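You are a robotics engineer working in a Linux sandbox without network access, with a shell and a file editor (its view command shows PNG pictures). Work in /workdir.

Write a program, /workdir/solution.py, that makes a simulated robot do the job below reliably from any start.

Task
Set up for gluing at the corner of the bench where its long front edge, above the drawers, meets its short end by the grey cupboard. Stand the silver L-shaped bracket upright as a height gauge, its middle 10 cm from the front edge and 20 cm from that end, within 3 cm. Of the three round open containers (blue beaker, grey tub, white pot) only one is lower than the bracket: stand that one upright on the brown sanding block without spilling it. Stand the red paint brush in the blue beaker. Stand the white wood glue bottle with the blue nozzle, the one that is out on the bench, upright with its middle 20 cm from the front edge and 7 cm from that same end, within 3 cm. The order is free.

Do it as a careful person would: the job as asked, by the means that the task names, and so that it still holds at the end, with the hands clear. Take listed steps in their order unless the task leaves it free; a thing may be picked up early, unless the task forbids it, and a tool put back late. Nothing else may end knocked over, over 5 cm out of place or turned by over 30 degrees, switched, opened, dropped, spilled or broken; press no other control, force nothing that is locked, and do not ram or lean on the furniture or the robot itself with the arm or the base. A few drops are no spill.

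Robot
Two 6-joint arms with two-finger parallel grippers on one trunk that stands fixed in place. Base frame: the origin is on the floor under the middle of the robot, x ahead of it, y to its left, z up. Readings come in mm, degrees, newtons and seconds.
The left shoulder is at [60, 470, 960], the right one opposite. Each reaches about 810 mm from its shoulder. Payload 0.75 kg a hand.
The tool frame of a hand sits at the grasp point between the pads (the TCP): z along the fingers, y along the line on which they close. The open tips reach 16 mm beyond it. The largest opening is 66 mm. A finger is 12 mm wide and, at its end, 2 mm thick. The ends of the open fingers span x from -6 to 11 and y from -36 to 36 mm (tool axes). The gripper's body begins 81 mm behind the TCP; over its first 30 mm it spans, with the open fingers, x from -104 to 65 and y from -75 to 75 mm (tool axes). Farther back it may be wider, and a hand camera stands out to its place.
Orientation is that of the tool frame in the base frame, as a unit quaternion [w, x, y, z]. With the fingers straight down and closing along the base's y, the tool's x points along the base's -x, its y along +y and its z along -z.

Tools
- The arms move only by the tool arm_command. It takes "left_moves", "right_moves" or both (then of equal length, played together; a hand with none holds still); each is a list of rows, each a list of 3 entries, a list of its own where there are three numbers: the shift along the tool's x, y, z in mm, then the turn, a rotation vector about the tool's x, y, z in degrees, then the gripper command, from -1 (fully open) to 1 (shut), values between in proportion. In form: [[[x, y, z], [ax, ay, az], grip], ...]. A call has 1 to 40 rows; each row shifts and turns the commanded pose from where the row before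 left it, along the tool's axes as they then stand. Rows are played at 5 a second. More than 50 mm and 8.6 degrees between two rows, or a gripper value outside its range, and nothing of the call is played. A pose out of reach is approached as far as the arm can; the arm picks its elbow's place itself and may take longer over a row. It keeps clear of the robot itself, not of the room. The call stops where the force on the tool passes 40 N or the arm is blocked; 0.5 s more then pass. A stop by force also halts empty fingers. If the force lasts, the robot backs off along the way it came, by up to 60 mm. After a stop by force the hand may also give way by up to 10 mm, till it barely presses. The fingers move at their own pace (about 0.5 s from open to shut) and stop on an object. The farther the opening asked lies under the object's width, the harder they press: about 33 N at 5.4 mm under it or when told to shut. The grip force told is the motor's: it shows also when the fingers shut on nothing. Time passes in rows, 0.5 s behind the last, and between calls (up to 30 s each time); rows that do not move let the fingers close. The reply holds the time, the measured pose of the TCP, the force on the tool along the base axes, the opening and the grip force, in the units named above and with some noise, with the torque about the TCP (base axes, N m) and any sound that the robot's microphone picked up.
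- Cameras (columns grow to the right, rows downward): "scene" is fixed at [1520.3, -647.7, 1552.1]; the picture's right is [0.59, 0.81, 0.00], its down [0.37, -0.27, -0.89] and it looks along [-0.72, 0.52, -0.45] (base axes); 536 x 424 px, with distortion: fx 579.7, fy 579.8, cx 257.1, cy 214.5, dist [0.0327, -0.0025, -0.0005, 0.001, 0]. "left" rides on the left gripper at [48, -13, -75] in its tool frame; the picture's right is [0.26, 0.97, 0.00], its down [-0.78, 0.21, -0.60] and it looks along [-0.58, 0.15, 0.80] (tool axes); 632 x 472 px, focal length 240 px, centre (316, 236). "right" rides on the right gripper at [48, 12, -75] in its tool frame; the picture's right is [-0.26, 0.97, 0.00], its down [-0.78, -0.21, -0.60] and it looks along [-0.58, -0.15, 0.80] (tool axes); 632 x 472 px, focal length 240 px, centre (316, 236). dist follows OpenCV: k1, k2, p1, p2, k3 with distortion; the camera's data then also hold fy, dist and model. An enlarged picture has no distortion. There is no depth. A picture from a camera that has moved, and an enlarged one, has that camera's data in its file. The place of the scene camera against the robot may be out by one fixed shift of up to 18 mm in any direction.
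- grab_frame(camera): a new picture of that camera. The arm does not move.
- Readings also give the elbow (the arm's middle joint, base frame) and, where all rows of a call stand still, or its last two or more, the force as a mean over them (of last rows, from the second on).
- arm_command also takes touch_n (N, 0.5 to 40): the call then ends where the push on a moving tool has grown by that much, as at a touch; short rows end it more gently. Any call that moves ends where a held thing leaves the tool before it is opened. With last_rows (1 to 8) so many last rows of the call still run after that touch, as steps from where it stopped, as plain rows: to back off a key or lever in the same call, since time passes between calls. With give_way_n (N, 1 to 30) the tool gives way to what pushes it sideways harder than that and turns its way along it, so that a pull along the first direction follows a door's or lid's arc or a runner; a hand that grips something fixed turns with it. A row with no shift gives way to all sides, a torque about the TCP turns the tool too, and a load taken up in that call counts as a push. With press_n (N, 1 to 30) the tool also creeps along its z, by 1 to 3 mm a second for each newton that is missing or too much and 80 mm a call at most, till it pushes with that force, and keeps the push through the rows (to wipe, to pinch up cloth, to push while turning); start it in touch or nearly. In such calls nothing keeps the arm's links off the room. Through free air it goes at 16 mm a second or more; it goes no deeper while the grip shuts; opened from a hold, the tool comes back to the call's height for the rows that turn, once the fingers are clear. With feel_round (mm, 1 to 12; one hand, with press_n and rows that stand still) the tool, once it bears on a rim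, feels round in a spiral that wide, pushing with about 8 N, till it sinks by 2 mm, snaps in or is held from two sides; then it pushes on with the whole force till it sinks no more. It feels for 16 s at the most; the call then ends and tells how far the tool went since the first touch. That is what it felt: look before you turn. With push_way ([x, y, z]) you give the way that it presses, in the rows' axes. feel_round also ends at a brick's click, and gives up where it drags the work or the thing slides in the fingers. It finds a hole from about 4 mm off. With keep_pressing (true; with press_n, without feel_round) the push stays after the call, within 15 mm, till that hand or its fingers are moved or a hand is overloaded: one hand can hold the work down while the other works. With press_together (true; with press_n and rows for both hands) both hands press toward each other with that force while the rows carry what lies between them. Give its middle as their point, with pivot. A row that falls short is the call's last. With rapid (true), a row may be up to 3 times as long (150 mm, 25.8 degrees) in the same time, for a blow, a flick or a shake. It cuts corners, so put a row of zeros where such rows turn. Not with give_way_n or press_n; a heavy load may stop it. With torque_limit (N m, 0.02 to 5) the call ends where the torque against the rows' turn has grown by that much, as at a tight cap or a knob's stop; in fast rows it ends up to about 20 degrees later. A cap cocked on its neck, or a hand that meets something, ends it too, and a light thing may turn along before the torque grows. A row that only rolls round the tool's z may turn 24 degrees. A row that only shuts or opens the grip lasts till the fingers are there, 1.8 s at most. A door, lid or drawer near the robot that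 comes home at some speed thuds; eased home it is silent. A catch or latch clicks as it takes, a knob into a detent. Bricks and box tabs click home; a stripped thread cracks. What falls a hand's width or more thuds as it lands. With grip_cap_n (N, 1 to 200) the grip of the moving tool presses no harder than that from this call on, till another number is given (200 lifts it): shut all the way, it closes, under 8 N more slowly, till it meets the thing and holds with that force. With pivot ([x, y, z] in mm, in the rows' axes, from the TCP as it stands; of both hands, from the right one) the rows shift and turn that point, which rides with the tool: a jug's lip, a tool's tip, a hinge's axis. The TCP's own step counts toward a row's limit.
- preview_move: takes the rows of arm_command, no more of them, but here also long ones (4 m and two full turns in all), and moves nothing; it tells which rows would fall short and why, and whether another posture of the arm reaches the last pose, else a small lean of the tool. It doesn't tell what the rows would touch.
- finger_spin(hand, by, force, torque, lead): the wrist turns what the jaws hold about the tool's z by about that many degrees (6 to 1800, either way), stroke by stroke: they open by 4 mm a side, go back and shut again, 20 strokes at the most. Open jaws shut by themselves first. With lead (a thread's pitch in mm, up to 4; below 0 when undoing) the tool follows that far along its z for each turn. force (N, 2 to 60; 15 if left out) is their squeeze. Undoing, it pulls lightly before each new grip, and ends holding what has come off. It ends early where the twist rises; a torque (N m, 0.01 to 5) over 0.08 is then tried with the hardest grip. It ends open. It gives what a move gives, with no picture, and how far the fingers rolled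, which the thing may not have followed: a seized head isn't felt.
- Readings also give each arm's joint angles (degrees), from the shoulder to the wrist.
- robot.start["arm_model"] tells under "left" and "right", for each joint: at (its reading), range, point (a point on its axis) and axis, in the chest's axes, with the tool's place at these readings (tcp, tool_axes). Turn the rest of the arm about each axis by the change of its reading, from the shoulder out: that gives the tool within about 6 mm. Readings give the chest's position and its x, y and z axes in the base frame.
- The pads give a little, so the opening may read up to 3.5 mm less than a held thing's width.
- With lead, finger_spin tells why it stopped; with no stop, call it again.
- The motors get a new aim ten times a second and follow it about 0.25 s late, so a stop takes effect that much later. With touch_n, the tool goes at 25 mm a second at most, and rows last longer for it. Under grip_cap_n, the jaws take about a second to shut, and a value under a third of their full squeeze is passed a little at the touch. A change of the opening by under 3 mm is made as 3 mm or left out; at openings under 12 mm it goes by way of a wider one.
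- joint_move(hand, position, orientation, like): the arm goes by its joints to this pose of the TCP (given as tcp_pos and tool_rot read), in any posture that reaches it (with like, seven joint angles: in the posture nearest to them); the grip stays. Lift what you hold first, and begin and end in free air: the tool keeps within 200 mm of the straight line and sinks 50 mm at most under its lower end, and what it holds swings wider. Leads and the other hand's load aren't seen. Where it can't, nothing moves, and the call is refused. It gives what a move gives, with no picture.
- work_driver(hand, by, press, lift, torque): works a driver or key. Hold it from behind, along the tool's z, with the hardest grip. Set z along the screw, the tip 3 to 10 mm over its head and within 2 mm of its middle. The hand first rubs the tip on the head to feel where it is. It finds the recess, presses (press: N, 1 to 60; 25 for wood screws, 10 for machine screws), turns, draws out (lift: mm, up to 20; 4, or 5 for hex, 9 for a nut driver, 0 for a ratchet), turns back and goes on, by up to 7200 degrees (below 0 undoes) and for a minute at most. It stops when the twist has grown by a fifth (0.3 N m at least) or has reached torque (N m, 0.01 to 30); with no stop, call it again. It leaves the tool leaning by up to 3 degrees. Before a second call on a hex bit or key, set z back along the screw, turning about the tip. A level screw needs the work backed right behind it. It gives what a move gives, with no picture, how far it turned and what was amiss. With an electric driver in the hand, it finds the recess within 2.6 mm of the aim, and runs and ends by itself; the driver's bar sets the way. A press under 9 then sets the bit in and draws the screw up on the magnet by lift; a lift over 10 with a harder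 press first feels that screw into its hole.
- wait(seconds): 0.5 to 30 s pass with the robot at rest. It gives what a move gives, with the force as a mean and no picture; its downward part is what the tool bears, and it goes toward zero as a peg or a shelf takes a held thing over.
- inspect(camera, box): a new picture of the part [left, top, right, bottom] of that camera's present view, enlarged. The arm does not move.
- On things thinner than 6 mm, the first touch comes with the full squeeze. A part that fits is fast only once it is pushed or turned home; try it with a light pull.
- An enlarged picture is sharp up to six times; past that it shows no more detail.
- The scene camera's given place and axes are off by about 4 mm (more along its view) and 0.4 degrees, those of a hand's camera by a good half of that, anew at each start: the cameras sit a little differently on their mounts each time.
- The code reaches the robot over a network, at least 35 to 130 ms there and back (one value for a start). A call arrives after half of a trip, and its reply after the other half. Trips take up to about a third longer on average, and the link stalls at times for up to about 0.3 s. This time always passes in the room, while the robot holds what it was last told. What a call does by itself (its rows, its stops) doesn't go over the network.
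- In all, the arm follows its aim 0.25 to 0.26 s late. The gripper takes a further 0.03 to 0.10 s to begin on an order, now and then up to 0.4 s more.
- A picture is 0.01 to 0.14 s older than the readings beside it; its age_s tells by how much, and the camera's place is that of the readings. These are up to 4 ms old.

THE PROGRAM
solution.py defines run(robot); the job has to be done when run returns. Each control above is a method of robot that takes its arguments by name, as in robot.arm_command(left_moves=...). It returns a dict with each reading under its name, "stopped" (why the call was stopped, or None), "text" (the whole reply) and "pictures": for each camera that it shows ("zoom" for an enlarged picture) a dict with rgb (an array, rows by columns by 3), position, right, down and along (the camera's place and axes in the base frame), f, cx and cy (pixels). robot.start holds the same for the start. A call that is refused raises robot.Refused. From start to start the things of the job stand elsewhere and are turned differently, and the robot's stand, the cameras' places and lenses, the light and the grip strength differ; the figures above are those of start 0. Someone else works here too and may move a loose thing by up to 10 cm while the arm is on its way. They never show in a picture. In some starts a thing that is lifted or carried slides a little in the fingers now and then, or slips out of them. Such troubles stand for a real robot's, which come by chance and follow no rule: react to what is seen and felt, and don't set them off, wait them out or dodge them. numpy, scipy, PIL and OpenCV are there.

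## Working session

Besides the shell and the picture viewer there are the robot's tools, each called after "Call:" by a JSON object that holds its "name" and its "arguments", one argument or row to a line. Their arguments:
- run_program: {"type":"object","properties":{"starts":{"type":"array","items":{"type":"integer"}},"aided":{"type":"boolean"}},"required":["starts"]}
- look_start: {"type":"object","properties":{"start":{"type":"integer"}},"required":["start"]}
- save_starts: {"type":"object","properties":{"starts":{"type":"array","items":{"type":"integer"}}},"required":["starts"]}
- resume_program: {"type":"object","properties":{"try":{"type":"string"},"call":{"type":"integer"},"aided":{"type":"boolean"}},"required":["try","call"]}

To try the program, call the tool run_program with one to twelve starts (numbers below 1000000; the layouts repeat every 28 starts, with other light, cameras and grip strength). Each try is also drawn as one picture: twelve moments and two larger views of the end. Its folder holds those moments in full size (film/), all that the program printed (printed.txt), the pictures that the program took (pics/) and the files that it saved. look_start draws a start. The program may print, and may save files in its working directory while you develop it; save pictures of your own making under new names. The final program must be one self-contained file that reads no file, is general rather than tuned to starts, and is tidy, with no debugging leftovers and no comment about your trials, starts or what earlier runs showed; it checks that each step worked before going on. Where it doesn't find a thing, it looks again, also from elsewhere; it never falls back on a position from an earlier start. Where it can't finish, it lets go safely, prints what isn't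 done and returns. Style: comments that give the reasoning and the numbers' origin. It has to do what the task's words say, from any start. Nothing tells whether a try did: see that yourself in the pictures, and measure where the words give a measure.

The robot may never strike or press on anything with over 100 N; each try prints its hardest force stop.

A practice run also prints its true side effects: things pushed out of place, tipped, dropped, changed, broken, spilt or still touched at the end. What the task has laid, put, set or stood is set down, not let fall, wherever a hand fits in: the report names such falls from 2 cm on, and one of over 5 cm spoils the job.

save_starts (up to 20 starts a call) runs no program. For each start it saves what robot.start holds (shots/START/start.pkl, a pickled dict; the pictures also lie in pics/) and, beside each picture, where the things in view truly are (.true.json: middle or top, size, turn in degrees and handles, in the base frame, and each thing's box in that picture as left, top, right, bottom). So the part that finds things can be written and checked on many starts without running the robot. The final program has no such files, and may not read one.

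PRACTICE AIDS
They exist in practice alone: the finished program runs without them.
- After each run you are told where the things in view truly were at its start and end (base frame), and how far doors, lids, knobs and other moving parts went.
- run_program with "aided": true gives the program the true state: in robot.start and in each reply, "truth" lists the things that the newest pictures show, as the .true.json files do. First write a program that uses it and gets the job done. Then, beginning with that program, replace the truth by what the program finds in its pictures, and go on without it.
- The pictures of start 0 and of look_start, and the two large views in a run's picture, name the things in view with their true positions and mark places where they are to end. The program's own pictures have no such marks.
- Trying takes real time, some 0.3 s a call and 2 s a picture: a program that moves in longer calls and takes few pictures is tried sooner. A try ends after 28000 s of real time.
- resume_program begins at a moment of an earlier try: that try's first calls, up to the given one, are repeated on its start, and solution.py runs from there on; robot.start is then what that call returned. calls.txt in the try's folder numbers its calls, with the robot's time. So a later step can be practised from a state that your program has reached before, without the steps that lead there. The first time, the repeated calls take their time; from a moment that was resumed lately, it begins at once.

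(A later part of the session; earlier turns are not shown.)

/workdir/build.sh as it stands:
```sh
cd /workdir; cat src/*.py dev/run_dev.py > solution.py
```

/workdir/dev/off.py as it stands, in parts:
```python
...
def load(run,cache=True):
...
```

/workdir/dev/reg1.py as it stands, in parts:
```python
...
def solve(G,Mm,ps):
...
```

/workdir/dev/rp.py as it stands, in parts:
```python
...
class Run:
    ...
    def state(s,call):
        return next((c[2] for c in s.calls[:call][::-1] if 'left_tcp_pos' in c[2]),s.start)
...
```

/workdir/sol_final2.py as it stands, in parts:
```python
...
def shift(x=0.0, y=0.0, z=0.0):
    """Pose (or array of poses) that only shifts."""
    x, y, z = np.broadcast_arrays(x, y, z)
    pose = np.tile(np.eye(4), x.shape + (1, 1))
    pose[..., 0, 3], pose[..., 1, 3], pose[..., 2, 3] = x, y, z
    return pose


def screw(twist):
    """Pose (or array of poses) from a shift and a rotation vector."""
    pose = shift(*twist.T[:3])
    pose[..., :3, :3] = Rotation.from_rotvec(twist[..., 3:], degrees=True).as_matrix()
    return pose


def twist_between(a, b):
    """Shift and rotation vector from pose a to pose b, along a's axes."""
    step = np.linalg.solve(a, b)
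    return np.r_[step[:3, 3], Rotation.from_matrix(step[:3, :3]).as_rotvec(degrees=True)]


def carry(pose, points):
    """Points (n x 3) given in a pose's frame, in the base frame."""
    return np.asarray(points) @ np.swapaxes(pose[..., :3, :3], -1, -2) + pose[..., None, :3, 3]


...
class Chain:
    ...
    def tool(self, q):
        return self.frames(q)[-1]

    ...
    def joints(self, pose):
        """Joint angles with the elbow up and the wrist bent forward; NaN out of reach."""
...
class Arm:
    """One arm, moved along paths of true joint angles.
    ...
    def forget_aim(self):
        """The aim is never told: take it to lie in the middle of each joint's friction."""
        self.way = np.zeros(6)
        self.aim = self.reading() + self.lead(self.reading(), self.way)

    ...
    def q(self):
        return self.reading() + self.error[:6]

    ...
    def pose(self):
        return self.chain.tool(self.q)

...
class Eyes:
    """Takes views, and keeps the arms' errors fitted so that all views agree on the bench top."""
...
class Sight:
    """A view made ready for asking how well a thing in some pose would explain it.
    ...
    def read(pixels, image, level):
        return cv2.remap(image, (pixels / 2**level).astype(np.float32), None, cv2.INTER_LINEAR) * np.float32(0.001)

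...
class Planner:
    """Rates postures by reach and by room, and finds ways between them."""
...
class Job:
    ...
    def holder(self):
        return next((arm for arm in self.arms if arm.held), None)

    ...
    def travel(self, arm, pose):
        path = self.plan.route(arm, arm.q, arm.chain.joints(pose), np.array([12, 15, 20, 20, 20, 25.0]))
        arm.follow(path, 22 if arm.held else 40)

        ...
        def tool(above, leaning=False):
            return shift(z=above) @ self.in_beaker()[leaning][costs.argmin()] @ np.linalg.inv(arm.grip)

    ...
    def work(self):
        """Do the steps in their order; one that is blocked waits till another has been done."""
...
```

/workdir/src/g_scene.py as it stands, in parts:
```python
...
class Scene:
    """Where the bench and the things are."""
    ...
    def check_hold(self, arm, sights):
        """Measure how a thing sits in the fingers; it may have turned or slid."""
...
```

View /workdir/o.png

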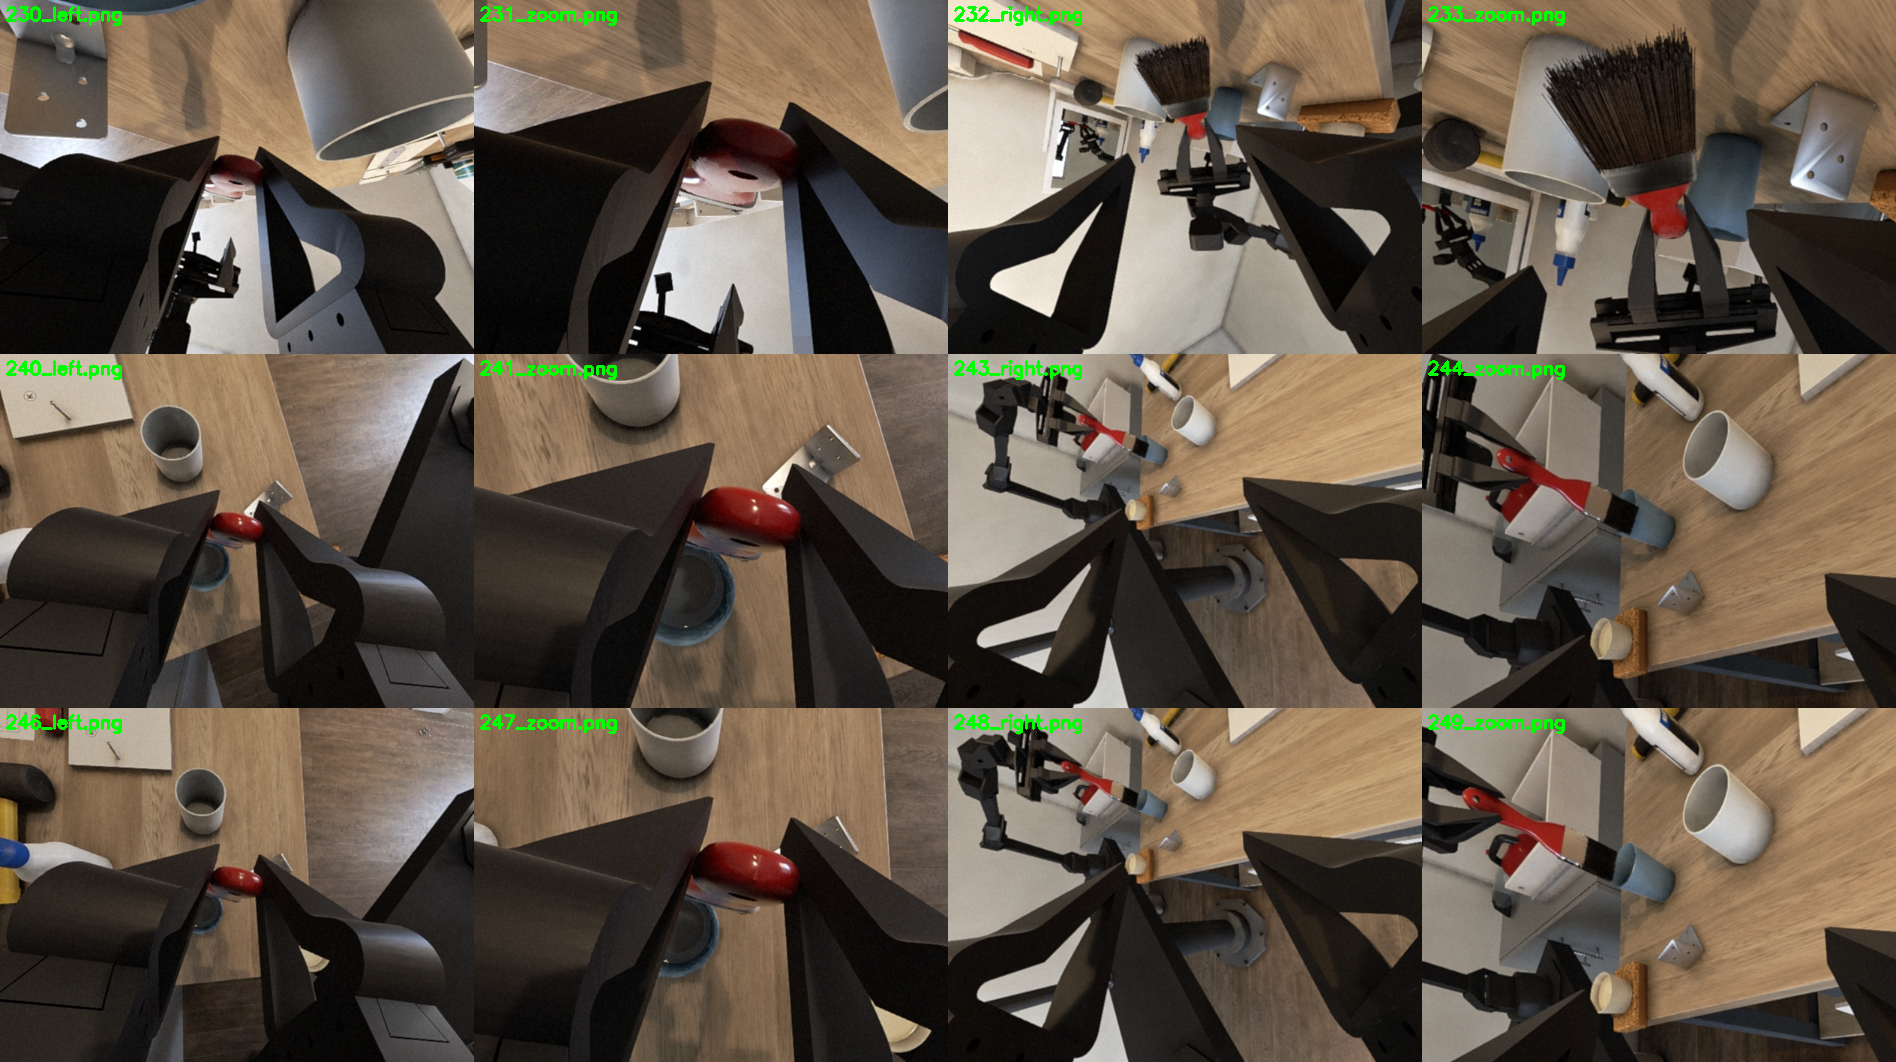

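```bash
cd /workdir; cp -r src src_final2; sh build.sh; cat dev/show.py dev/tr.py
```

```text
import re,sys
L=open((sys.argv[1] if '/' in sys.argv[1] else '/workdir/runs/'+sys.argv[1])+'/log.txt').read().split('\n');out=[];cur=None
lo,hi=(int(sys.argv[2]),int(sys.argv[3])) if len(sys.argv)>3 else (0,1e9);full=len(sys.argv)>4
for l in L:
    n=re.match(r'(\d+) ',l)
    if n and not lo<=int(n[1])<=hi:continue
    m=re.match(r'(\d+) \S+\s+fit (\w+) \[(.*?)\] \[(.*?)\]',l)
    if m:
        e,c=map(float,m[3].split());k=min(map(float,m[4].split()))
        if not full and (e*(c+.3)>.3 or k<.4):continue
        s='%s %.2f/%.2f(%.1f)'%(m[2][:3],e,c,k)
    else:
        if 'KNOWN' in l and not full or re.match(r'\s+[~^]',l) or not l:continue
        s=re.sub(r'\[\[.*\]\]','',re.sub(r'\s+',' ',re.sub(r'^\d+ \d+s','',l)))
        s=re.sub(r'\d+\.\d{3,}',lambda m:'%.1f'%float(m[0]),s)[:170].replace('focus moved by','mv').replace('[ ','[').replace(' ]',']').replace('-0.,','0,').replace('-0. ','0 ').replace('. ',' ').replace(' 0 0 0 ',' ').replace('settle','s').strip()
    if out and (n and cur==n[1] or re.search(r's \d+\S* \S+$',out[-1])):out[-1]+=' '+s
    else:out.append((n[1]+' ' if n else '')+s)
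    cur=n[1] if n else None
print('\n'.join(out))
# true track of a thing in an aided run
import pickle,sys
s,c,L=pickle.load(open('/workdir/runs/'+sys.argv[1]+'/calls.pkl','rb'));last=None
lo,hi=(int(sys.argv[3]),int(sys.argv[4])) if len(sys.argv)>4 else (0,9999)
for i,(n,k,r) in enumerate(c):
    for t in r.get('truth') or ():
        if sys.argv[2] in t['name'] and 'tilt' in t and lo<=i+1<=hi:
            v=(*map(int,t['centre']),int(t['yaw']),int(t['tilt']))
            if last is None or max(abs(a-b) for a,b in zip(v,last))>1:print('%d:'%(i+1),*v,end=' | ');last=v
print()
```

Call:
{"name": "run_program", "arguments": {
  "starts": [3012],
  "aided": true
}}

```text
start 3012: the program ran to its end; ended at 500 s after 397 calls; force stops 0; side effects: none; picture: runs/035_start3012/film.png
truly, at the start (base frame, mm): angle bracket middle [525.0, 313.0, 880.0], turned 110.0 degrees; workbench top top [1168.0, -246.0, 850.0], turned -135.0 degrees; glue pot middle [378.0, 192.0, 870.0], turned -37.0 degrees; sanding block middle [325.0, 91.0, 865.0], turned 47.0 degrees; paint brush middle [709.0, -168.0, 857.0], turned -113.0 degrees; water beaker middle [508.0, 119.0, 890.0], turned 46.0 degrees; glue bottle middle [689.0, 250.0, 937.0], turned 73.0 degrees; drawer box right wheel middle [416.0, 577.0, 842.0], turned to 0.0 degrees (shut 0.0, open 360.0)
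truly, at the end (base frame, mm): angle bracket middle [463.0, 36.0, 880.0], turned 60.0 degrees; workbench top top [1168.0, -246.0, 850.0], turned -135.0 degrees; glue pot middle [324.0, 91.0, 900.0], turned -40.0 degrees; sanding block middle [325.0, 91.0, 865.0], turned 47.0 degrees; paint brush middle [512.0, 97.0, 936.0], turned 101.0 degrees; water beaker middle [508.0, 119.0, 890.0], turned 47.0 degrees; glue bottle middle [443.0, 200.0, 937.0], turned 33.0 degrees; drawer box right wheel middle [416.0, 577.0, 842.0], turned to 0.0 degrees (shut 0.0, open 360.0)
truly, parts that move: drawer box right wheel turns from 0 (shut) to 360 (open) degrees: 0 at the start, 0 to 0 on the way, 0 at the end; mirror panel turns from 0 (shut) to 50 (open) degrees: 0 at the start, 0 to 0 on the way, 0 at the end; mirror light key slides from 0 (shut) to 3 (open) mm: -0 at the start, -0 to -0 on the way, -0 at the end; left bench drawer slides from 0 (shut) to 380 (open) mm: 0 at the start, 0 to 0 on the way, 0 at the end
Trouble: the bracket is no longer seen in its place
Trouble: the brush has moved
done ['bracket', 'pot', 'brush', 'bottle']
```

```bash
cd /workdir; cp sol_final2.py solution.py; sed -n 1,135p src/d_eyes.py; python3 dev/show.py 035_start3012 | grep -n -B3 -A3 -E 'TROUBLE|DOUBT' | cut -c1-250
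```

```text
# ---------------------------------------------------------------- pictures and calibration

class Sheet:
    """A square-on map of a level plane: `size` mm round a middle, `pitch` mm a pixel."""

    def __init__(self, middle, size, pitch):
        self.pitch = pitch
        self.corner = np.asarray(middle[:2], float) - np.divide(size, 2)
        self.shape = tuple(np.broadcast_to(np.divide(size, pitch), 2).astype(int)[::-1])

    def place(self, column, row):
        return self.corner + self.pitch * np.stack([column, row], -1)

    def pixel(self, xy):
        return (np.asarray(xy)[..., :2] - self.corner) / self.pitch

    def distance(self, xy):
        """Each pixel's distance from a place."""
        rows, columns = np.ogrid[:self.shape[0], :self.shape[1]]
        column, row = self.pixel(xy)
        return self.pitch * np.hypot(columns - column, rows - row)


WORK = (560.0, 0.0), (760, 920)  # middle and size of the area that the arms reach over the bench


def blur(image, sigma):
    return cv2.GaussianBlur(image, (0, 0), sigma)


class View:
    """What one hand's camera shows from one place: the whole picture and enlarged parts."""

    def __init__(self, arm, pictures, other_arm):
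        self.arm, self.q, picture = arm, arm.reading(), pictures[0]
        self.other_arm = other_arm.balls()  # it may hide things
        self.told = shift(*picture["position"])
        u, _, v = np.linalg.svd(np.array([picture[k] for k in ("right", "down", "along")]).T)
        self.told[:3, :3] = u @ v
        self.own = np.zeros(6)  # what the arm's errors leave unexplained in this one view
        self.locate()
        self.paste(pictures)

    def locate(self):
        """Work out the camera's true pose; returns its derivative by the arm's twelve errors."""
        chain, error = self.arm.chain, self.arm.error
        self.tool = chain.tool(self.q + error[:6])
        self.pose = self.tool @ np.linalg.solve(chain.tool(self.q), self.told) @ screw(error[6:])
        slope = chain.jacobian(self.q + error[:6])
        slope[:3] += np.radians(np.cross(slope[3:].T, self.pose[:3, 3] - self.tool[:3, 3]).T)
        slope = np.hstack([slope, np.kron(np.eye(2), self.pose[:3, :3])])
        self.pose[:3, :3] = screw(self.own)[:3, :3] @ self.pose[:3, :3]
        self.pose[:3, 3] += self.own[:3]
        return slope

    def paste(self, pictures):
        """One image of twice the size from all pictures; a fourth layer is 0 on the hand's own fingers."""
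        lenses = [np.array([[p["f"], 0, p["cx"] - 0.5], [0, p["f"], p["cy"] - 0.5], [0, 0, 1]]) for p in pictures]
        self.lens = np.array([[2, 0, 0.5], [0, 2, 0.5], [0, 0, 1]]) @ lenses[0]
        size = 2 * pictures[0]["rgb"].shape[1], 2 * pictures[0]["rgb"].shape[0]
        image = cv2.resize(pictures[0]["rgb"], size)
        for lens, picture in zip(lenses[1:], pictures[1:]):
            cv2.warpAffine(picture["rgb"], (self.lens @ np.linalg.inv(lens))[:2], size, image,
                           borderMode=cv2.BORDER_TRANSPARENT)
        seen = np.full(size[::-1], 255, np.uint8)
        for side in (-1, 1):
            # A finger's outline from side views, with about 2 mm to spare.
            corners = [(x * wide, side * (self.arm.opening / 2 + y), z) for x in (-1, 1) for wide, ys, z in (
                (8, (-2, 4), 18), (21, (1, 22), -22), (30, (3, 32), -45), (25, (4, 32), -62)) for y in ys]
            pixels = self.project(carry(self.tool, corners))
            cv2.fillConvexPoly(seen, cv2.convexHull(pixels.astype(np.int32)), 0)
        self.image = np.dstack([image, seen])

    def project(self, points):
        """Pixels of base-frame points; those behind the camera land far outside."""
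        points = (points - self.pose[:3, 3]) @ (self.lens @ self.pose[:3, :3].T).T
        return np.where(points[..., 2:] > 2, points[..., :2] / np.maximum(points[..., 2:], 2), -9999)

    def flatten(self, sheet):
        """The view laid onto the bench top: log colour, and where it is seen."""
        to_camera = np.linalg.inv(self.pose)[:3] @ np.array(
            [[sheet.pitch, 0, sheet.corner[0]], [0, sheet.pitch, sheet.corner[1]], [0, 0, BENCH], [0, 0, 1]])
        laid = cv2.warpPerspective(self.image, self.lens @ to_camera, sheet.shape[::-1],
                                   flags=cv2.INTER_LINEAR | cv2.WARP_INVERSE_MAP)
        rows, columns = np.ogrid[:sheet.shape[0], :sheet.shape[1]]
        seen = (laid[..., 3] == 255) & (to_camera[2, 0] * columns + to_camera[2, 1] * rows + to_camera[2, 2] > 0)
        seen &= sheet.distance(self.pose[:2, 3]) < 2.0 * (self.pose[2, 3] - BENCH)  # flatter is all smear
        return np.log(laid[..., :3].astype(np.float32) + 8), seen

    def read_grain(self):
        """Note the wood's colour in this light, and its grain as a pattern of even contrast."""
        colour, seen = self.flatten(GRAIN)
        grey, colour = colour.mean(2), blur(colour, 2)
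        red, yellow = colour[..., 0] - colour[..., 1], colour[..., 1] - colour[..., 2]
        seen &= colour.mean(2) > 3.7  # darker than 32 of 255 is the black robot
        # Anything beige first, wide enough for every colour cast; then what is near its median.
        beige = seen & (red > 0.08) & (red < 0.45) & (yellow > 0.1) & (yellow < 0.55)
        self.wood = np.median(colour[beige], axis=0) if beige.sum() > 500 else np.log([180.0, 150.0, 110.0])
        usual_red, usual_yellow = -np.diff(self.wood)
        wood = seen & (abs(red - usual_red) < 0.09) & (abs(yellow - usual_yellow) < 0.12)
        wood = cv2.erode(wood.astype(np.uint8), np.ones((7, 7))).astype(np.float32)

        def mean(image, sigma):
            return blur(image * wood, sigma) / (blur(wood, sigma) + 1e-3)

        grain = (mean(grey, 1) - mean(grey, 4)) * wood
        self.grain = (128 + 63 * np.clip(grain / (np.sqrt(mean(grain**2, 8)) + 2e-3), -2, 2)).astype(np.uint8)
        self.on_wood, self.grain_pose = wood > 0, self.pose.copy()

    def meet_bench(self, rays):
        """Where rays (camera frame) meet the bench, and the derivative by the camera's pose."""
        rays = rays @ self.pose[:3, :3].T
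        rays = rays * (BENCH - self.pose[2, 3]) / rays[:, 2:]
        moves = np.concatenate([np.tile(np.eye(3), (len(rays), 1, 1)),
                                np.radians(np.cross(np.eye(3), rays[:, None])).transpose(0, 2, 1)], 2)
        return self.pose[:2, 3] + rays[:, :2], moves[:, :2] - (rays[:, :2] / rays[:, 2:])[..., None] * moves[:, 2:]


GRAIN = Sheet(*WORK, 0.8)  # the grain's streaks are 1 to 2 mm wide


def tie(a, b, reach, step=36):
    """Spots of wood grain that two views share, as rays of each; sought within `reach` mm."""
    half, reach = 24, int(reach / GRAIN.pitch)  # a patch of 38 mm holds enough streaks to be unique
    shared = cv2.blur((a.on_wood & b.on_wood).astype(np.float32), (2 * half, 2 * half))
    edge, found = half + reach, []
    for row in range(edge, GRAIN.shape[0] - edge, step):
        for column in range(edge, GRAIN.shape[1] - edge, step):
            if shared[row, column] < 0.7:
                continue
            fit = cv2.matchTemplate(b.grain[row - edge:row + edge, column - edge:column + edge],
                                    a.grain[row - half:row + half, column - half:column + half],
                                    cv2.TM_CCOEFF_NORMED)
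1-65 calibrated 4091 12 1.0 50 [array([0.3, -0.1, -0.1, -0.5, 0.1, -1.8]), array([-1 , -0.3, 0.2, 1.9, 1.1, -0.3])] corner [249 107.9] -45.3 [0.62 0.7] [25 20.] STEP bracket
2-69 grip bracket left 0.02 30 [37 22 106 -70 43 107.] at -29 side 0 pitch 0
3:72 s 70.0 1.4 bra -0.02/0.51(1.3) bra -0.02/0.51(1.3) bra 0.20/0.64(0.6) bra 0.16/0.59(0.6) bra 0.23/0.68(0.8) bra 0.14/0.54(0.8) DOUBT bracket TROUBLE Trouble the bracket is no longer seen in its place
4-142 bra 0.00/0.52(5.8) STEP bracket
5-146 grip bracket left 0.53 30 [44 23 99 -49 48 93.] at -29 side 0 pitch 0
6-149 s 70.0 4.1 s 28 0.5 s 0 1.1 closed 1.6 33.0 [1.3 -1.4 -0.1 0.1 0.1 0.1]
--
14-221 down [0.1 -0.4 -1.2] [7.0, -2.0, 11.0]
15-227 STEP brush
16-233 grip brush right 5.9 59.0 [13 57 48 50 50 -81.] at 30 side 5 pitch -50
17:236 s 70.0 0.9 s 28 0.5 refound brush [10.8 0.9 -1.1] TROUBLE Moved the brush has moved
18-246 STEP brush
19-252 grip brush right 5.79 59.0 [13 57 49 50 49 -81.] at 30 side 5 pitch -50
20-254 s 70.0 1.3 s 28 1.4 s 0 6.3 closed 40.1 32.7 [-7.6 0.9 1.6 0.7 -1.2 -0.1]
```

```bash
cd /workdir; sed -n 1,150p src/e_find.py; cat dev/hold.py dev/holdrun.sh dev/holdsum.py
```

```text
# ---------------------------------------------------------------- finding things

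# Ranges of log(red / green), log(green / blue) and log brightness, each less that of the
# bench's wood in the same camera, which takes out the colour cast and the light.
COLOURS = {
    "pale blue": ((-0.6, -0.22), (-0.6, -0.2), (-1.2, 0.5)),
    "deep blue": ((-1.5, -0.36), (-1.5, -0.55), (-1.5, 0.3)),
    "cork": ((0.06, 0.4), (0.11, 0.6), (-1.0, 0.4)),
    "red": ((0.35, 2.0), (-0.35, 0.12), (-1.5, 0.4)),
    "black": ((-0.3, 0.3), (-0.4, 0.25), (-4.0, -0.85)),
    "cream": ((-0.15, -0.035), (-0.09, 0.1), (-0.6, 0.9)),
    "white": ((-0.25, -0.07), (-0.34, -0.1), (-0.7, 1.0)),
    "steel": ((-0.27, -0.04), (-0.33, -0.05), (-0.8, 1.0)),
    "wood": ((-0.07, 0.08), (-0.09, 0.1), (-0.6, 0.5)),
}
UNMIX = np.float32([[2, -1, -1], [1, 1, -2], [3, 3, 3]]) / 3  # from those three back to log red, green and blue


def packed(image):
    """A map in thousandths, at half the memory."""
    return (1000 * image).astype(np.int16)


class Sight:
    """A view made ready for asking how well a thing in some pose would explain it.

    A map of level n has 1 / 2**n of the view's size.
    """

    def __init__(self, view):
        self.view, self.eye, self.maps = view, view.pose[:3, 3], {}
        red, green, blue = self.logs(1)
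        self.tones = np.dstack([packed(tone) for tone in (
            red - green, green - blue, (red + green + blue) / 3, self.unhidden(1))])

    def eye_from(self, pose):
        return carry(np.linalg.inv(pose), [self.eye])[0]

    def logs(self, level):
        """Log red, green and blue in turn, each less that of the wood."""
        for k, wood in enumerate(np.float32(self.view.arm.wood)):
            layer = np.log(self.view.image[..., k] + np.float32(8)) - wood
            for _ in range(level):
                layer = cv2.pyrDown(layer)
            yield layer

    def unhidden(self, level):
        """Where the hand's own fingers are not in the way."""
        return self.view.image[::2**level, ::2**level, 3] > 0

    def edges(self, distance, sharp):
        """A map of edges, about 1 mm wide at that distance, as cosine and sine of twice their angle; and its level."""
        level = int(np.clip(round(np.log2(0.5 * self.view.lens[0, 0] / distance)), 0, 2))
        if level not in self.maps:
            cosine = sine = strength = 0
            for layer in self.logs(level):
                gx, gy = (cv2.Sobel(blur(layer, 1.1), -1, *order, scale=0.15) for order in ((1, 0), (0, 1)))
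                cosine += gx * gx - gy * gy
                sine += 2 * gx * gy
                strength += gx * gx + gy * gy
            # A step of 12 % in brightness counts half, so the wood's grain counts little.
            fine = np.dstack([cosine, sine])
            fine *= (self.unhidden(level) / (strength + 3 * 0.04**2))[..., None]
            self.maps[level] = (packed(2 * blur(cv2.pyrDown(fine), 1.9)), level + 1), (packed(fine), level)
        return self.maps[level][int(sharp)]

    @staticmethod
    def read(pixels, image, level):
        return cv2.remap(image, (pixels / 2**level).astype(np.float32), None, cv2.INTER_LINEAR) * np.float32(0.001)

    def sees(self, points):
        return self.read(self.view.project(points), self.tones, 1)[..., 3] > 0.99

    def colour(self, points, name):
        """For each point, how well it has that colour (0 to 1) and whether it is in view."""
        tones = self.read(self.view.project(points), self.tones, 1)
        tones, seen = tones[..., :3], tones[..., 3] > 0.99
        low, high = np.float32(COLOURS[name]).T
        # In an overexposed camera the light glue burns out, and a burnt layer reads up to a fifth too low.
        burnt = tones @ UNMIX > np.log(245 + 8) - self.view.arm.wood
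        inside = np.minimum(tones + np.float32(0.2) * burnt - low, high - tones) / np.float32([0.06, 0.06, 0.25])
        return np.clip(0.5 + inside.min(-1), 0, 1) * seen, seen

    def edge(self, points, ways, sharp):
        """For each point, how clearly an edge runs that way (-1 to 1) and whether it is in view."""
        pixels = self.view.project(points)
        x, y = np.moveaxis(self.view.project(points + ways) - pixels, -1, 0)
        edges = self.edges(np.linalg.norm(points[0].mean(0) - self.eye), sharp)
        cosine, sine = np.moveaxis(self.read(pixels, *edges), -1, 0)
        seen = self.sees(points)
        return (cosine * (y * y - x * x) - sine * 2 * x * y) / (x * x + y * y + 1e-6) * seen, seen


def rate(thing, poses, sights, sharp, shown=None, step=1):
    """How well each pose fits the edges and the colours (two rows), and in how many views' worth.

    shown holds for each sight the thing's marks and how much each counts. These weights stay
    the same for all poses, or a pose would gain by hiding its poorer marks. Without it,
    every step-th mark of the first pose's outline counts wherever it is in view.
    """
    total, count = np.zeros((2, 2, len(poses)))
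    for k, sight in enumerate(sights):
        groups = shown[k] if shown else [(marks[::step], None) for marks in thing.marks(sight.eye_from(poses[0]))]
        for (marks, weights), colour in zip(groups, [None, *thing.patches]):
            points = carry(poses, marks[:, :3])
            if colour:
                values, seen = sight.colour(points, colour)
            else:
                values, seen = sight.edge(points, marks[:, 3:] @ np.swapaxes(poses[:, :3, :3], 1, 2), sharp)
            row, size = (1, len(marks) * len(thing.patches)) if colour else (0, len(marks))
            total[row] += (values @ weights if shown else values.sum(1)) / size
            count[row] += (weights.sum() if shown else seen.sum(1)) / size
    return total, count


def promise(total, count):
    """One number from a rating, to steer by: the colours lead to a thing before its edges meet.

    The added part of a view keeps a lucky glimpse from outdoing a full sight.
    """
    edges, colours = total / (count + 0.3)
    return (edges + 0.15) * (colours + 0.05)


def merit(total, count):
    """One number from a rating, to judge by: mainly the edges, as shadow and gloss spoil colours."""
    colours = (total[1] + 0.07) / (count[1] + 0.1)  # 0.7 where none is in view
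    return total[0] / (count[0] + 1e-9) * (colours + 0.3)


def polish(thing, pose, sights, spread, shown=None, frame=None, stiffness=0.002):
    """The best pose near a guess, by random steps that shrink.

    spread gives the first steps' size along and about the axes of `frame` (else the thing's own).
    """
    frame = pose if frame is None else frame
    inside = np.linalg.solve(frame, pose)
    random, best = np.random.default_rng(0), np.zeros(6)
    count = 45 * np.count_nonzero(spread)
    for scale in (1, 0.75, 0.55, 0.4, 0.3, 0.2, 0.14, 0.1, 0.07):
        twists = best + scale * random.normal(size=(count, 6)) * spread
        twists[0] = best
        scores = promise(*rate(thing, frame @ screw(twists) @ inside, sights, scale * max(spread[:3]) < 1.5, shown))
        scores -= stiffness * ((twists / (spread + 1e-9)) ** 2).sum(1)  # what the views leave open stays as it was
        best = twists[np.argsort(scores)[-2 if scale > 0.35 else -8:]].mean(0)
    return frame @ screw(best) @ inside


# in-hand fits with injected slides; error of the held thing's middle against truth (less the run's offset) and scatter at its far end
exec(open('/workdir/dev/rp.py').read().split("if __name__")[0])
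QUIET[0]=True;rng=np.random.default_rng(0)
MID=dict(brush=(0,0,6.5),pot=(0,0,20),bottle=(0,0,87),bracket=(0,0,30));res=[]
for run in sys.argv[2:]:
    r=Run(run);L=r.looks[1];tr=r.truth(L['call']);ns=['beaker','pot','block','bracket']
    A=np.array([L['poses'][n][:2,3] for n in ns]);B=np.array([tr[NAMES[n]]['centre'][:2] for n in ns]);off=np.r_[(B-A).mean(0),0]
    for k,L in enumerate(r.looks):
        if L['kind']!='look' or not any(a['held'] for a in L['arms']):continue
        if k and r.looks[k-1]['focus']==L['focus']=='brush' and k%2:continue
        job=r.job(k);arm=job.holder();t=arm.held;sights=[Sight(v) for v in r.views(job,k)];g0=arm.grip;true=r.truth(L['call']+2)[NAMES[t.name]]['centre']-off;ends=[]
        for trial in range(3):
            if trial:
                d=np.linalg.inv(arm.pose)[:3,2]*[1,0,1] if trial==1 else np.array([0,0,-1.])
                d=d/max(np.linalg.norm(d),.5)*rng.uniform(8,22);arm.grip=shift(*d)@spin(1,rng.normal()*5)@g0
            t.pose=arm.pose@arm.grip;flag='';t0=time.time()
            try:job.scene.check_hold(arm,sights)
            except Moved:flag='M'
            except Trouble:flag='T'
            ends.append(carry(t.pose,[(88,0,6.5) if t.name=='brush' else (0,0,0)])[0])
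            res.append((run[-11:],L['call'],t.name,L['focus'],trial,flag,np.linalg.norm(carry(t.pose,[MID[t.name]])[0]-true),np.linalg.norm(ends[-1]-ends[0]),time.time()-t0))
pickle.dump(res,open(sys.argv[1],'wb'))
cd /workdir; export OMP_NUM_THREADS=1 OPENBLAS_NUM_THREADS=1
python3 dev/hold.py /tmp/h1.pkl runs/017_start{21,22,23,24,25,26,27} & python3 dev/hold.py /tmp/h2.pkl runs/017_start{28,32,36} runs/016_start{10,14,15,18}; wait; python3 dev/holdsum.py /tmp/h1.pkl /tmp/h2.pkl
import pickle,sys,numpy as np
R=[x for f in sys.argv[1:] for x in pickle.load(open(f,'rb'))]
for name,focus in sorted({x[2:4] for x in R}):
    for inj in(0,1):
        X=[x for x in R if x[2:4]==(name,focus) and bool(x[4])==inj];e=np.array([x[6] for x in X]);s=np.array([x[7] for x in X])
        print('%-8s%-8s'%(name,focus),'inj' if inj else '   ',len(X),'M',sum(x[5]=='M' for x in X),'T',sum(x[5]=='T' for x in X),'err50/90/max',np.percentile(e,[50,90,100]).round(1),*(['end',np.percentile(s,[50,90,100]).round(1)] if inj else ['t %.1f'%np.mean([x[8] for x in X])]))
print('worst',[(x[0][2:],x[1],x[2],x[5],round(x[6])) for x in sorted((x for x in R if not x[4]),key=lambda x:-x[6])[:6]])
```

```bash
cd /workdir; sed -n 135,250p src/d_eyes.py | grep -n -A42 'class Eyes' | head -60; cat runs/032_start3012/pics/240_left.json; head -c 600 runs/032_start3012/calls.txt
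```

```text
22:class Eyes:
23-    """Takes views, and keeps the arms' errors fitted so that all views agree on the bench top."""
24-
25-    # Expected size of each joint's error, of the mount's, and of one view's own (mm, degrees).
26-    # They add up to the robot's stated 2 to 6 degrees at the hand, most of which arise in the wrist.
27-    ARM_SPREAD = [1.5, 0.8, 1.0, 3.0, 2.5, 3.0, 1.5, 1.5, 2.5, 0.25, 0.25, 0.25]
28-    OWN_SPREAD = [0.5, 0.5, 0.5, 0.1, 0.1, 0.1]
29-
30-    def __init__(self, link, arms):
31-        self.link, self.arms = link, arms
32-        self.views, self.ties = [], []
33-        self.wood = None  # spots of the bench top on which the views agree
34-
35-    def shoot(self, arm, boxes=(), at=None):
36-        """A view from a hand, with some boxes enlarged, or the part round a base-frame point."""
37-        robot = self.link.robot
38-        pictures = [robot.grab_frame(camera=arm.side)["pictures"][arm.side]]
39-        view = View(arm, pictures, self.arms[arm is self.arms[0]])
40-        if at is not None:
41-            size = np.array(pictures[0]["rgb"].shape[1::-1]) // 2
42-            middle = view.project(at) / 2
43-            corner = np.clip(middle - size / 2, 0, size).astype(int)
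44-            boxes = [[*corner.tolist(), *(corner + size).tolist()]] if (abs(middle - size) < size).all() else []
45-        if boxes:
46-            view.paste(pictures + [robot.inspect(camera=arm.side, box=box)["pictures"]["zoom"] for box in boxes])
47-        return view
48-
49-    def partners(self, view, others, count):
50-        """The views that share most wood with it. From 60 mm apart the floor no longer matches."""
51-        shared = [(view.on_wood[::8, ::8] & other.on_wood[::8, ::8]).sum()
52-                  * (np.linalg.norm(view.pose[:3, 3] - other.pose[:3, 3]) > 60) for other in others]
53-        return [others[k] for k in np.argsort(shared)[::-1][:count] if shared[k]]
54-
55-    def adjust(self, tolerances):
56-        """Gauss-Newton steps on all errors; ties off by more than each tolerance count little."""
57-        count, own = len(self.views), 12 * len(self.arms)
58-        spread = np.r_[self.ARM_SPREAD * len(self.arms), self.OWN_SPREAD * count]
59-        index = {view: 6 * k + np.arange(6) for k, view in enumerate(self.views)}
60-        for tolerance in tolerances:
61-            chain = np.hstack([np.zeros((6 * count, own)), np.eye(6 * count)])
62-            for view in self.views:
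63-                first = 12 * self.arms.index(view.arm)
64-                chain[index[view], first:first + 12] = view.locate()
{"position": [515.4, 144.2, 1171.8], "right": [-0.8503, -0.4946, 0.1799], "down": [-0.5133, 0.8549, -0.0759], "along": [-0.1162, -0.1568, -0.9807], "f": 240.0, "cx": 316.0, "cy": 236.0, "age_s": 0.024}1 6.4 s arm_command
2 11.0 s arm_command
3 19.8 s arm_command
4 21.1 s arm_command
5 21.2 s grab_frame
6 21.3 s inspect
7 21.4 s inspect
8 21.5 s inspect
9 24.3 s arm_command
10 24.4 s grab_frame
11 24.5 s inspect
12 24.6 s inspect
13 24.6 s inspect
14 30.8 s arm_command
15 30.9 s grab_frame
16 31.0 s inspect
17 31.1 s inspect
18 31.1 s inspect
19 33.2 s arm_command
20 33.3 s grab_frame
21 33.4 s inspect
22 33.5 s inspect
23 33.6 s inspect
24 42.4 s arm_command
25 43.2 s arm_command
26 43.2 s grab_frame
27 43.4 s inspect
28 43.5 s inspect
29 43.5 s inspect
30 46.7 s arm_command
31 46.8 s grab_
```

```bash
cd /workdir; export OMP_NUM_THREADS=1 OPENBLAS_NUM_THREADS=1; cat > dev/refinal.py <<'E'
# offline replay of an unaided FINAL run from its pictures alone: the readings are rebuilt from the cameras' places
# usage: refinal.py RUN [SRC]   (prints the in-hand fits; pickles each look with a held brush to /tmp/looks_RUN.pkl)
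import sys,pickle,time,glob,os,json,traceback
SRC=sys.argv[2] if len(sys.argv)>2 else 'src_final2'
for f in sorted(glob.glob(f'/workdir/{SRC}/*.py')): exec(compile(open(f).read(),f,'exec'))
np.set_printoptions(suppress=True,linewidth=200,precision=2)
class End(BaseException):pass
def campose(d):
    p=shift(*d['position']);u,_,v=np.linalg.svd(np.array([d[k] for k in('right','down','along')]).T);p[:3,:3]=u@v;return p
class Replay:
    Refused=KeyboardInterrupt
    def __init__(s,run):
        s.dir='/workdir/runs/'+run;s.start=dict(pickle.load(open('/workdir/shots/0/start.pkl','rb')));s.start['stopped']=None
        fs=sorted(glob.glob(s.dir+'/pics/*.json'));s.files=[f for f in fs if not os.path.basename(f).startswith('000')];s.at=0;s.state=dict(s.start);s.mount={}
        for side in('left','right'):
            w,x,y,z=s.start[side+'_tool_rot'];t=shift(*s.start[side+'_tcp_pos']);t[:3,:3]=Rotation.from_quat([x,y,z,w]).as_matrix()
            s.mount[side]=np.linalg.solve(t,campose(s.start['pictures'][side]))
        s.start.pop('pictures')
    def pic(s):
        if s.at>=len(s.files):raise End
        f=s.files[s.at];s.at+=1;d=json.load(open(f));d['rgb']=cv2.imread(f[:-4]+'png')[...,::-1].copy();s.name=os.path.basename(f)[:3];return d
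    def sync(s,arm):
        f=next((f for f in s.files[s.at:] if arm.side in os.path.basename(f)),None)
        if not f:return
        t=campose(json.load(open(f)))@np.linalg.inv(s.mount[arm.side]);s.state[arm.side+'_joint angles']=np.insert(arm.chain.joints(t),2,0);s.state[arm.side+'_tcp_pos']=t[:3,3];s.job.link.state=s.state;arm.forget_aim()
    def grab_frame(s,camera):
        while s.at<len(s.files) and 'zoom' in s.files[s.at]:s.at+=1
        if s.at<len(s.files) and camera not in os.path.basename(s.files[s.at]):print('out of step at',s.files[s.at]);raise End
        return {'pictures':{camera:s.pic()}}
    def inspect(s,camera,box):
        if s.at<len(s.files) and 'zoom' not in s.files[s.at]:s.at-=1
        return {'pictures':{'zoom':s.pic()}}
    def arm_command(s,**k):
        for arm in s.job.arms:
            if arm.side+'_moves' in k:s.state[arm.side+'_grip_width']=arm.asked or dict(bracket=2,pot=58,bottle=27,brush=22 if s.job.holder() else max(arm.opened-19,10)).get(s.taking,0)
        return s.state
R=Replay(sys.argv[1]);R.name='';R.taking=None
def log(*a):
    if a[0]!='   fit' or a[1]=='brush' and job.holder():print(R.name,*a,flush=True)
def tell(job):pass
job=R.job=Job(R);job.link.state=R.state
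Arm.drive=lambda *a,**k:None
Arm.slide=lambda *a,**k:None
Planner.route=lambda self,arm,*a,**k:arm.q[None]
_shoot,_look,_take=Eyes.shoot,Scene.look,Job.take
def shoot(self,arm,*a,**k):
    while R.at<len(R.files) and 'zoom' in R.files[R.at]:R.at+=1
    R.sync(arm);return _shoot(self,arm,*a,**k)
LOOKS=[]
def look(self,focus):
    for arm in job.arms:R.sync(arm)
    LOOKS.append(dict(at=R.at,state=dict(R.state),focus=focus.name,bench=self.bench,poses={n:t.pose for n,t in self.things.items()},arms=[dict(error=a.error,wood=a.wood,held=a.held and a.held.name,grip=a.grip,opened=a.opened) for a in self.arms]))
    try:return _look(self,focus)
    finally:
        if focus.name in('brush','beaker'):print('   -> brush',carry(job.things['brush'].pose,[(0,0,6.5)])[0].round(),[np.linalg.inv(a.grip)[:3,3].round() for a in job.arms if a.held])
def take(self,arm,thing,choice):R.taking=thing.name;return _take(self,arm,thing,choice)
Eyes.shoot,Scene.look,Job.take=shoot,look,take
if __name__=='__main__':
    try:job.work()
    except End:pass
    pickle.dump(LOOKS,open(f'/tmp/looks_{sys.argv[1]}.pkl','wb'))
E
time python3 dev/refinal.py 032_start3012 2>&1 | grep -v settle | cut -c1-200 | tail -90
```

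```text
out of step at /workdir/runs/032_start3012/pics/035_left.json
real	0m0.851s
user	0m0.693s
sys	0m0.088s
```

```bash
cd /workdir; export OMP_NUM_THREADS=1 OPENBLAS_NUM_THREADS=1; python3 - <<'E'
s=open('dev/refinal.py').read()
s=s.replace("_shoot,_look,_take=","""def travel(self,arm,pose):
    q=arm.chain.joints(pose)-arm.error[:6];R.state[arm.side+'_joint angles']=np.insert(q,2,0);R.state[arm.side+'_tcp_pos']=arm.chain.tool(q)[:3,3]
Job.travel=travel
_shoot,_look,_take=""")
open('dev/refinal.py','w').write(s)
E
time python3 dev/refinal.py 032_start3012 2>&1 | grep -v settle | cut -c1-200 | tail -90
```

```text
074 calibrated 4159 12 1.0 50 [array([ 0.3, -0.2,  0. , -0.5,  0.1, -1.8]), array([-0.9, -0.4,  0.2,  1.9,  1.1, -0.2])]
074 corner [248.5 108.1] -45.3 [0.62 0.71] [25. 12.]
074 STEP bracket
079 grip bracket left 0.02 30 [ 37.  22. 106. -70.  43. 107.] at -29 side 0 pitch 0
098   closed 2 0.0 [-0.4  0.  -1.   0.9 -0.   0.1]
105    in hand [ 0.1  2.6  0.5 -0.   0.  -0.5] gap -1.142906188964843
105    fit brush [0.75 0.95] [0.85]
105 place bracket 0.02
111    in hand [-0.6  3.4 -0.7  0.   0.6 -0.2] gap -1.2081794738769525
111    fit brush [0.79 0.88] [1.01]
111   down [-1.2 -0.5 26.5] [-0.9, 0.0, -0.1]
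120 STEP pot
127 grip pot left 0.05 66.0 [  24.   38.   82.   36.   92. -136.] at -4 side 0 pitch -39
146   closed 58 0.0 [-1.5  2.4  1.4 -0.  -0.1 -0.2]
153    in hand [-0.5  0.6  1.4  0.9  0.9  0.1] gap -19.957101821899414
153    fit brush [0.75 0.95] [0.85]
153 place pot 0.0
158    in hand [ 0.6  0.4 -6.9 -0.5  0.1  0.2] gap -12.489477157592773
158    fit brush [0.75 0.96] [0.85]
158   down [ 1.7  0.4 18.9] [-0.9, 0.0, -0.1]
168 STEP brush
   -> brush [ 709. -164.  856.] []
175 grip brush right 5.83 59.0 [ 13.  57.  48.  50.  49. -80.] at 30 side 5 pitch -50
   -> brush [ 709. -169.  856.] []
   -> brush [ 708. -170.  856.] []
   -> brush [ 707. -175.  856.] []
194   closed 40.0 0.0 [-7.6 -5.   0.  -0.2 -0.3 -0.9]
204    fit brush [0.67 0.91] [1.25]
204    fit brush [0.73 0.94] [1.23]
204    in hand [-0.9  0.3 -0.3 -1.  -0.9 -0.6] gap 9.077373504638672
   -> brush [ 706. -170.  876.] [array([38., -2., 22.])]
204 handover 0.95 [340.  70.  90.] [  27.   34.   83.   74.   42. -128.]
209    fit brush [0.56 0.73] [1.11]
209    fit brush [0.63 0.71] [1.1]
209    in hand [-0.3 -2.6  0.5 -0.2 -1.7  2.2] gap 7.662235260009766
   -> brush [544. -45. 931.] [array([38., -1., 21.])]
209 grip brush left 0.08 46 [ 38.  40.  60.  23.  45. -69.] at -64 side 0 pitch 40
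216    fit brush [0.58 0.77] [1.05]
216    fit brush [0.58 0.76] [1.04]
216    in hand [ 0.8 -0.2 -0.1  0.4 -2.1 -0.4] gap 7.204685211181641
   -> brush [543. -45. 932.] [array([38., -1., 21.])]
221    fit brush [0.41 0.73] [0.98]
221    fit brush [0.44 0.72] [1.01]
221    in hand [ 0.3  0.3  1.4 -0.7 -0.3 -1. ] gap 6.165250778198242
   -> brush [543. -45. 934.] [array([38., -1., 20.])]
226    fit brush [0.34 0.71] [0.92]
226    fit brush [0.34 0.71] [0.92]
226    in hand [-1.6 -1.4  3.6 -0.1  3.   1. ] gap 5.479419708251953
   -> brush [541. -44. 937.] [array([39., -0., 19.])]
226   closed 22 0.0 [ 0.6  0.5  3.8  1.  -1.7  0.1]
233    fit brush [0.47 0.79] [0.79]
233    fit brush [0.61 0.75] [0.75]
233    in hand [-1.5  1.4  1.9  2.  -0.8  0.3] gap -6.129154682159424
   -> brush [542. -44. 938.] [array([-71.,  -0.,   7.])]
233 dip left 0.01
244    fit brush [0.69 0.86] [1.]
244    fit brush [0.66 0.87] [1.06]
244    in hand [-1.4 -1.1 -2.7 -0.4  3.1 -0.7] gap -6.227613925933838
244    refound beaker [-2.4 47.4  0.   0.   0.   0. ]
   -> brush [ 505.  130. 1014.] [array([-71.,  -0.,   7.])]
244 TROUBLE Moved the beaker has moved
Trouble: the beaker has moved
244 STEP brush
244 dip left 0.01
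249    fit brush [0.68 0.91] [0.99]
249    fit brush [0.69 0.92] [1.02]
249    in hand [-1.8 -0.2 -2.  -0.1  2.6 -0.5] gap -5.635406017303467
   -> brush [ 503.  130. 1046.] [array([-70.,  -0.,   6.])]
254    fit brush [0.7  0.86] [1.01]
254    fit brush [0.78 0.91] [1.03]
254    in hand [-1.5 -0.2 -2.2  0.1  2.3  0.1] gap -5.670858383178711
   -> brush [ 504.  180. 1050.] [array([-69.,  -0.,   6.])]
254   down [  19.1   -3.2 -119.4    1.6    9.6    0.2] [-0.9, 0.0, -0.1]
260    refound brush [ 14.9   1.1  -8.3 -17.4   0.7   1.9]
   -> brush [ 504.  172. 1034.] []
260 TROUBLE Moved the brush has moved
Trouble: the brush has moved
260 STEP brush
271    DOUBT brush
   -> brush [ 504.  172. 1034.] []
271 TROUBLE Trouble the brush is no longer seen in its place
Trouble: the brush is no longer seen in its place
out of step at /workdir/runs/032_start3012/pics/276_right.json
real	0m46.645s
user	0m46.199s
sys	0m1.407s
```

```bash
cd /workdir; export OMP_NUM_THREADS=1 OPENBLAS_NUM_THREADS=1; cat > dev/jit.py <<'E'
exec(open('/workdir/dev/refinal.py').read().split("if __name__=='__main__':\n    try:job.work")[0])
OUT=[]
def log(*a):
    if a[0]=='   fit':OUT.append('%.2f/%.2f(%.2f)'%(*a[2],a[3][0]))
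Ls=pickle.load(open(f'/tmp/looks_{sys.argv[1]}.pkl','rb'));rng=np.random.default_rng(0)
for L in Ls:
    if not any(a['held']=='brush' for a in L['arms']):continue
    R.at=L['at'];R.state.update(L['state']);job.scene.bench=L['bench']
    for n,p in L['poses'].items():job.things[n].pose=p;job.things[n].lost=False
    for a,d in zip(job.arms,L['arms']):a.error,a.wood,a.grip,a.opened=d['error'],d['wood'],d['grip'],d['opened'];a.held=job.things.get(d['held'])
    arm=job.holder();g0=arm.grip;b=arm.held;b.pose=arm.pose@g0;p0=b.pose
    sights=[Sight(job.scene.eyes.shoot(a,at=carry(b.pose,[(0,0,6.5)])[0])) for a in job.arms];res=[]
    for k in range(30):
        arm.grip=screw(rng.normal(size=6)*(1.5,.7,1.5,1,2,1))@g0;b.pose=arm.pose@arm.grip;OUT.clear()
        try:job.scene.check_hold(arm,sights)
        except Trouble as e:res.append((type(e).__name__[0],twist_between(p0,b.pose).round().astype(int).tolist(),*OUT))
    print(R.name,len(res),'of 30',*res[:4],sep='\n     ' if res else ' ',flush=True)
E
time python3 dev/jit.py 032_start3012 2>&1 | cut -c1-200 | tail -40
```

```text
204 0 of 30
209 0 of 30
216 0 of 30
221 0 of 30
226 0 of 30
233
     27
     of 30
     ('M', [-39, 5, -9, 1, 5, 3], '0.40/0.82(0.82)', '0.59/0.80(0.73)')
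     ('M', [-35, 1, -8, 2, 6, 0], '0.44/0.82(0.80)', '0.60/0.79(0.71)')
     ('M', [-37, 1, -8, 3, 6, 0], '0.40/0.77(0.78)', '0.63/0.81(0.77)')
     ('M', [-40, 2, -9, 2, 6, 2], '0.39/0.77(0.77)', '0.63/0.80(0.72)')
244 0 of 30
249 0 of 30
254 0 of 30
real	1m2.255s
user	1m3.291s
sys	0m0.527s
```

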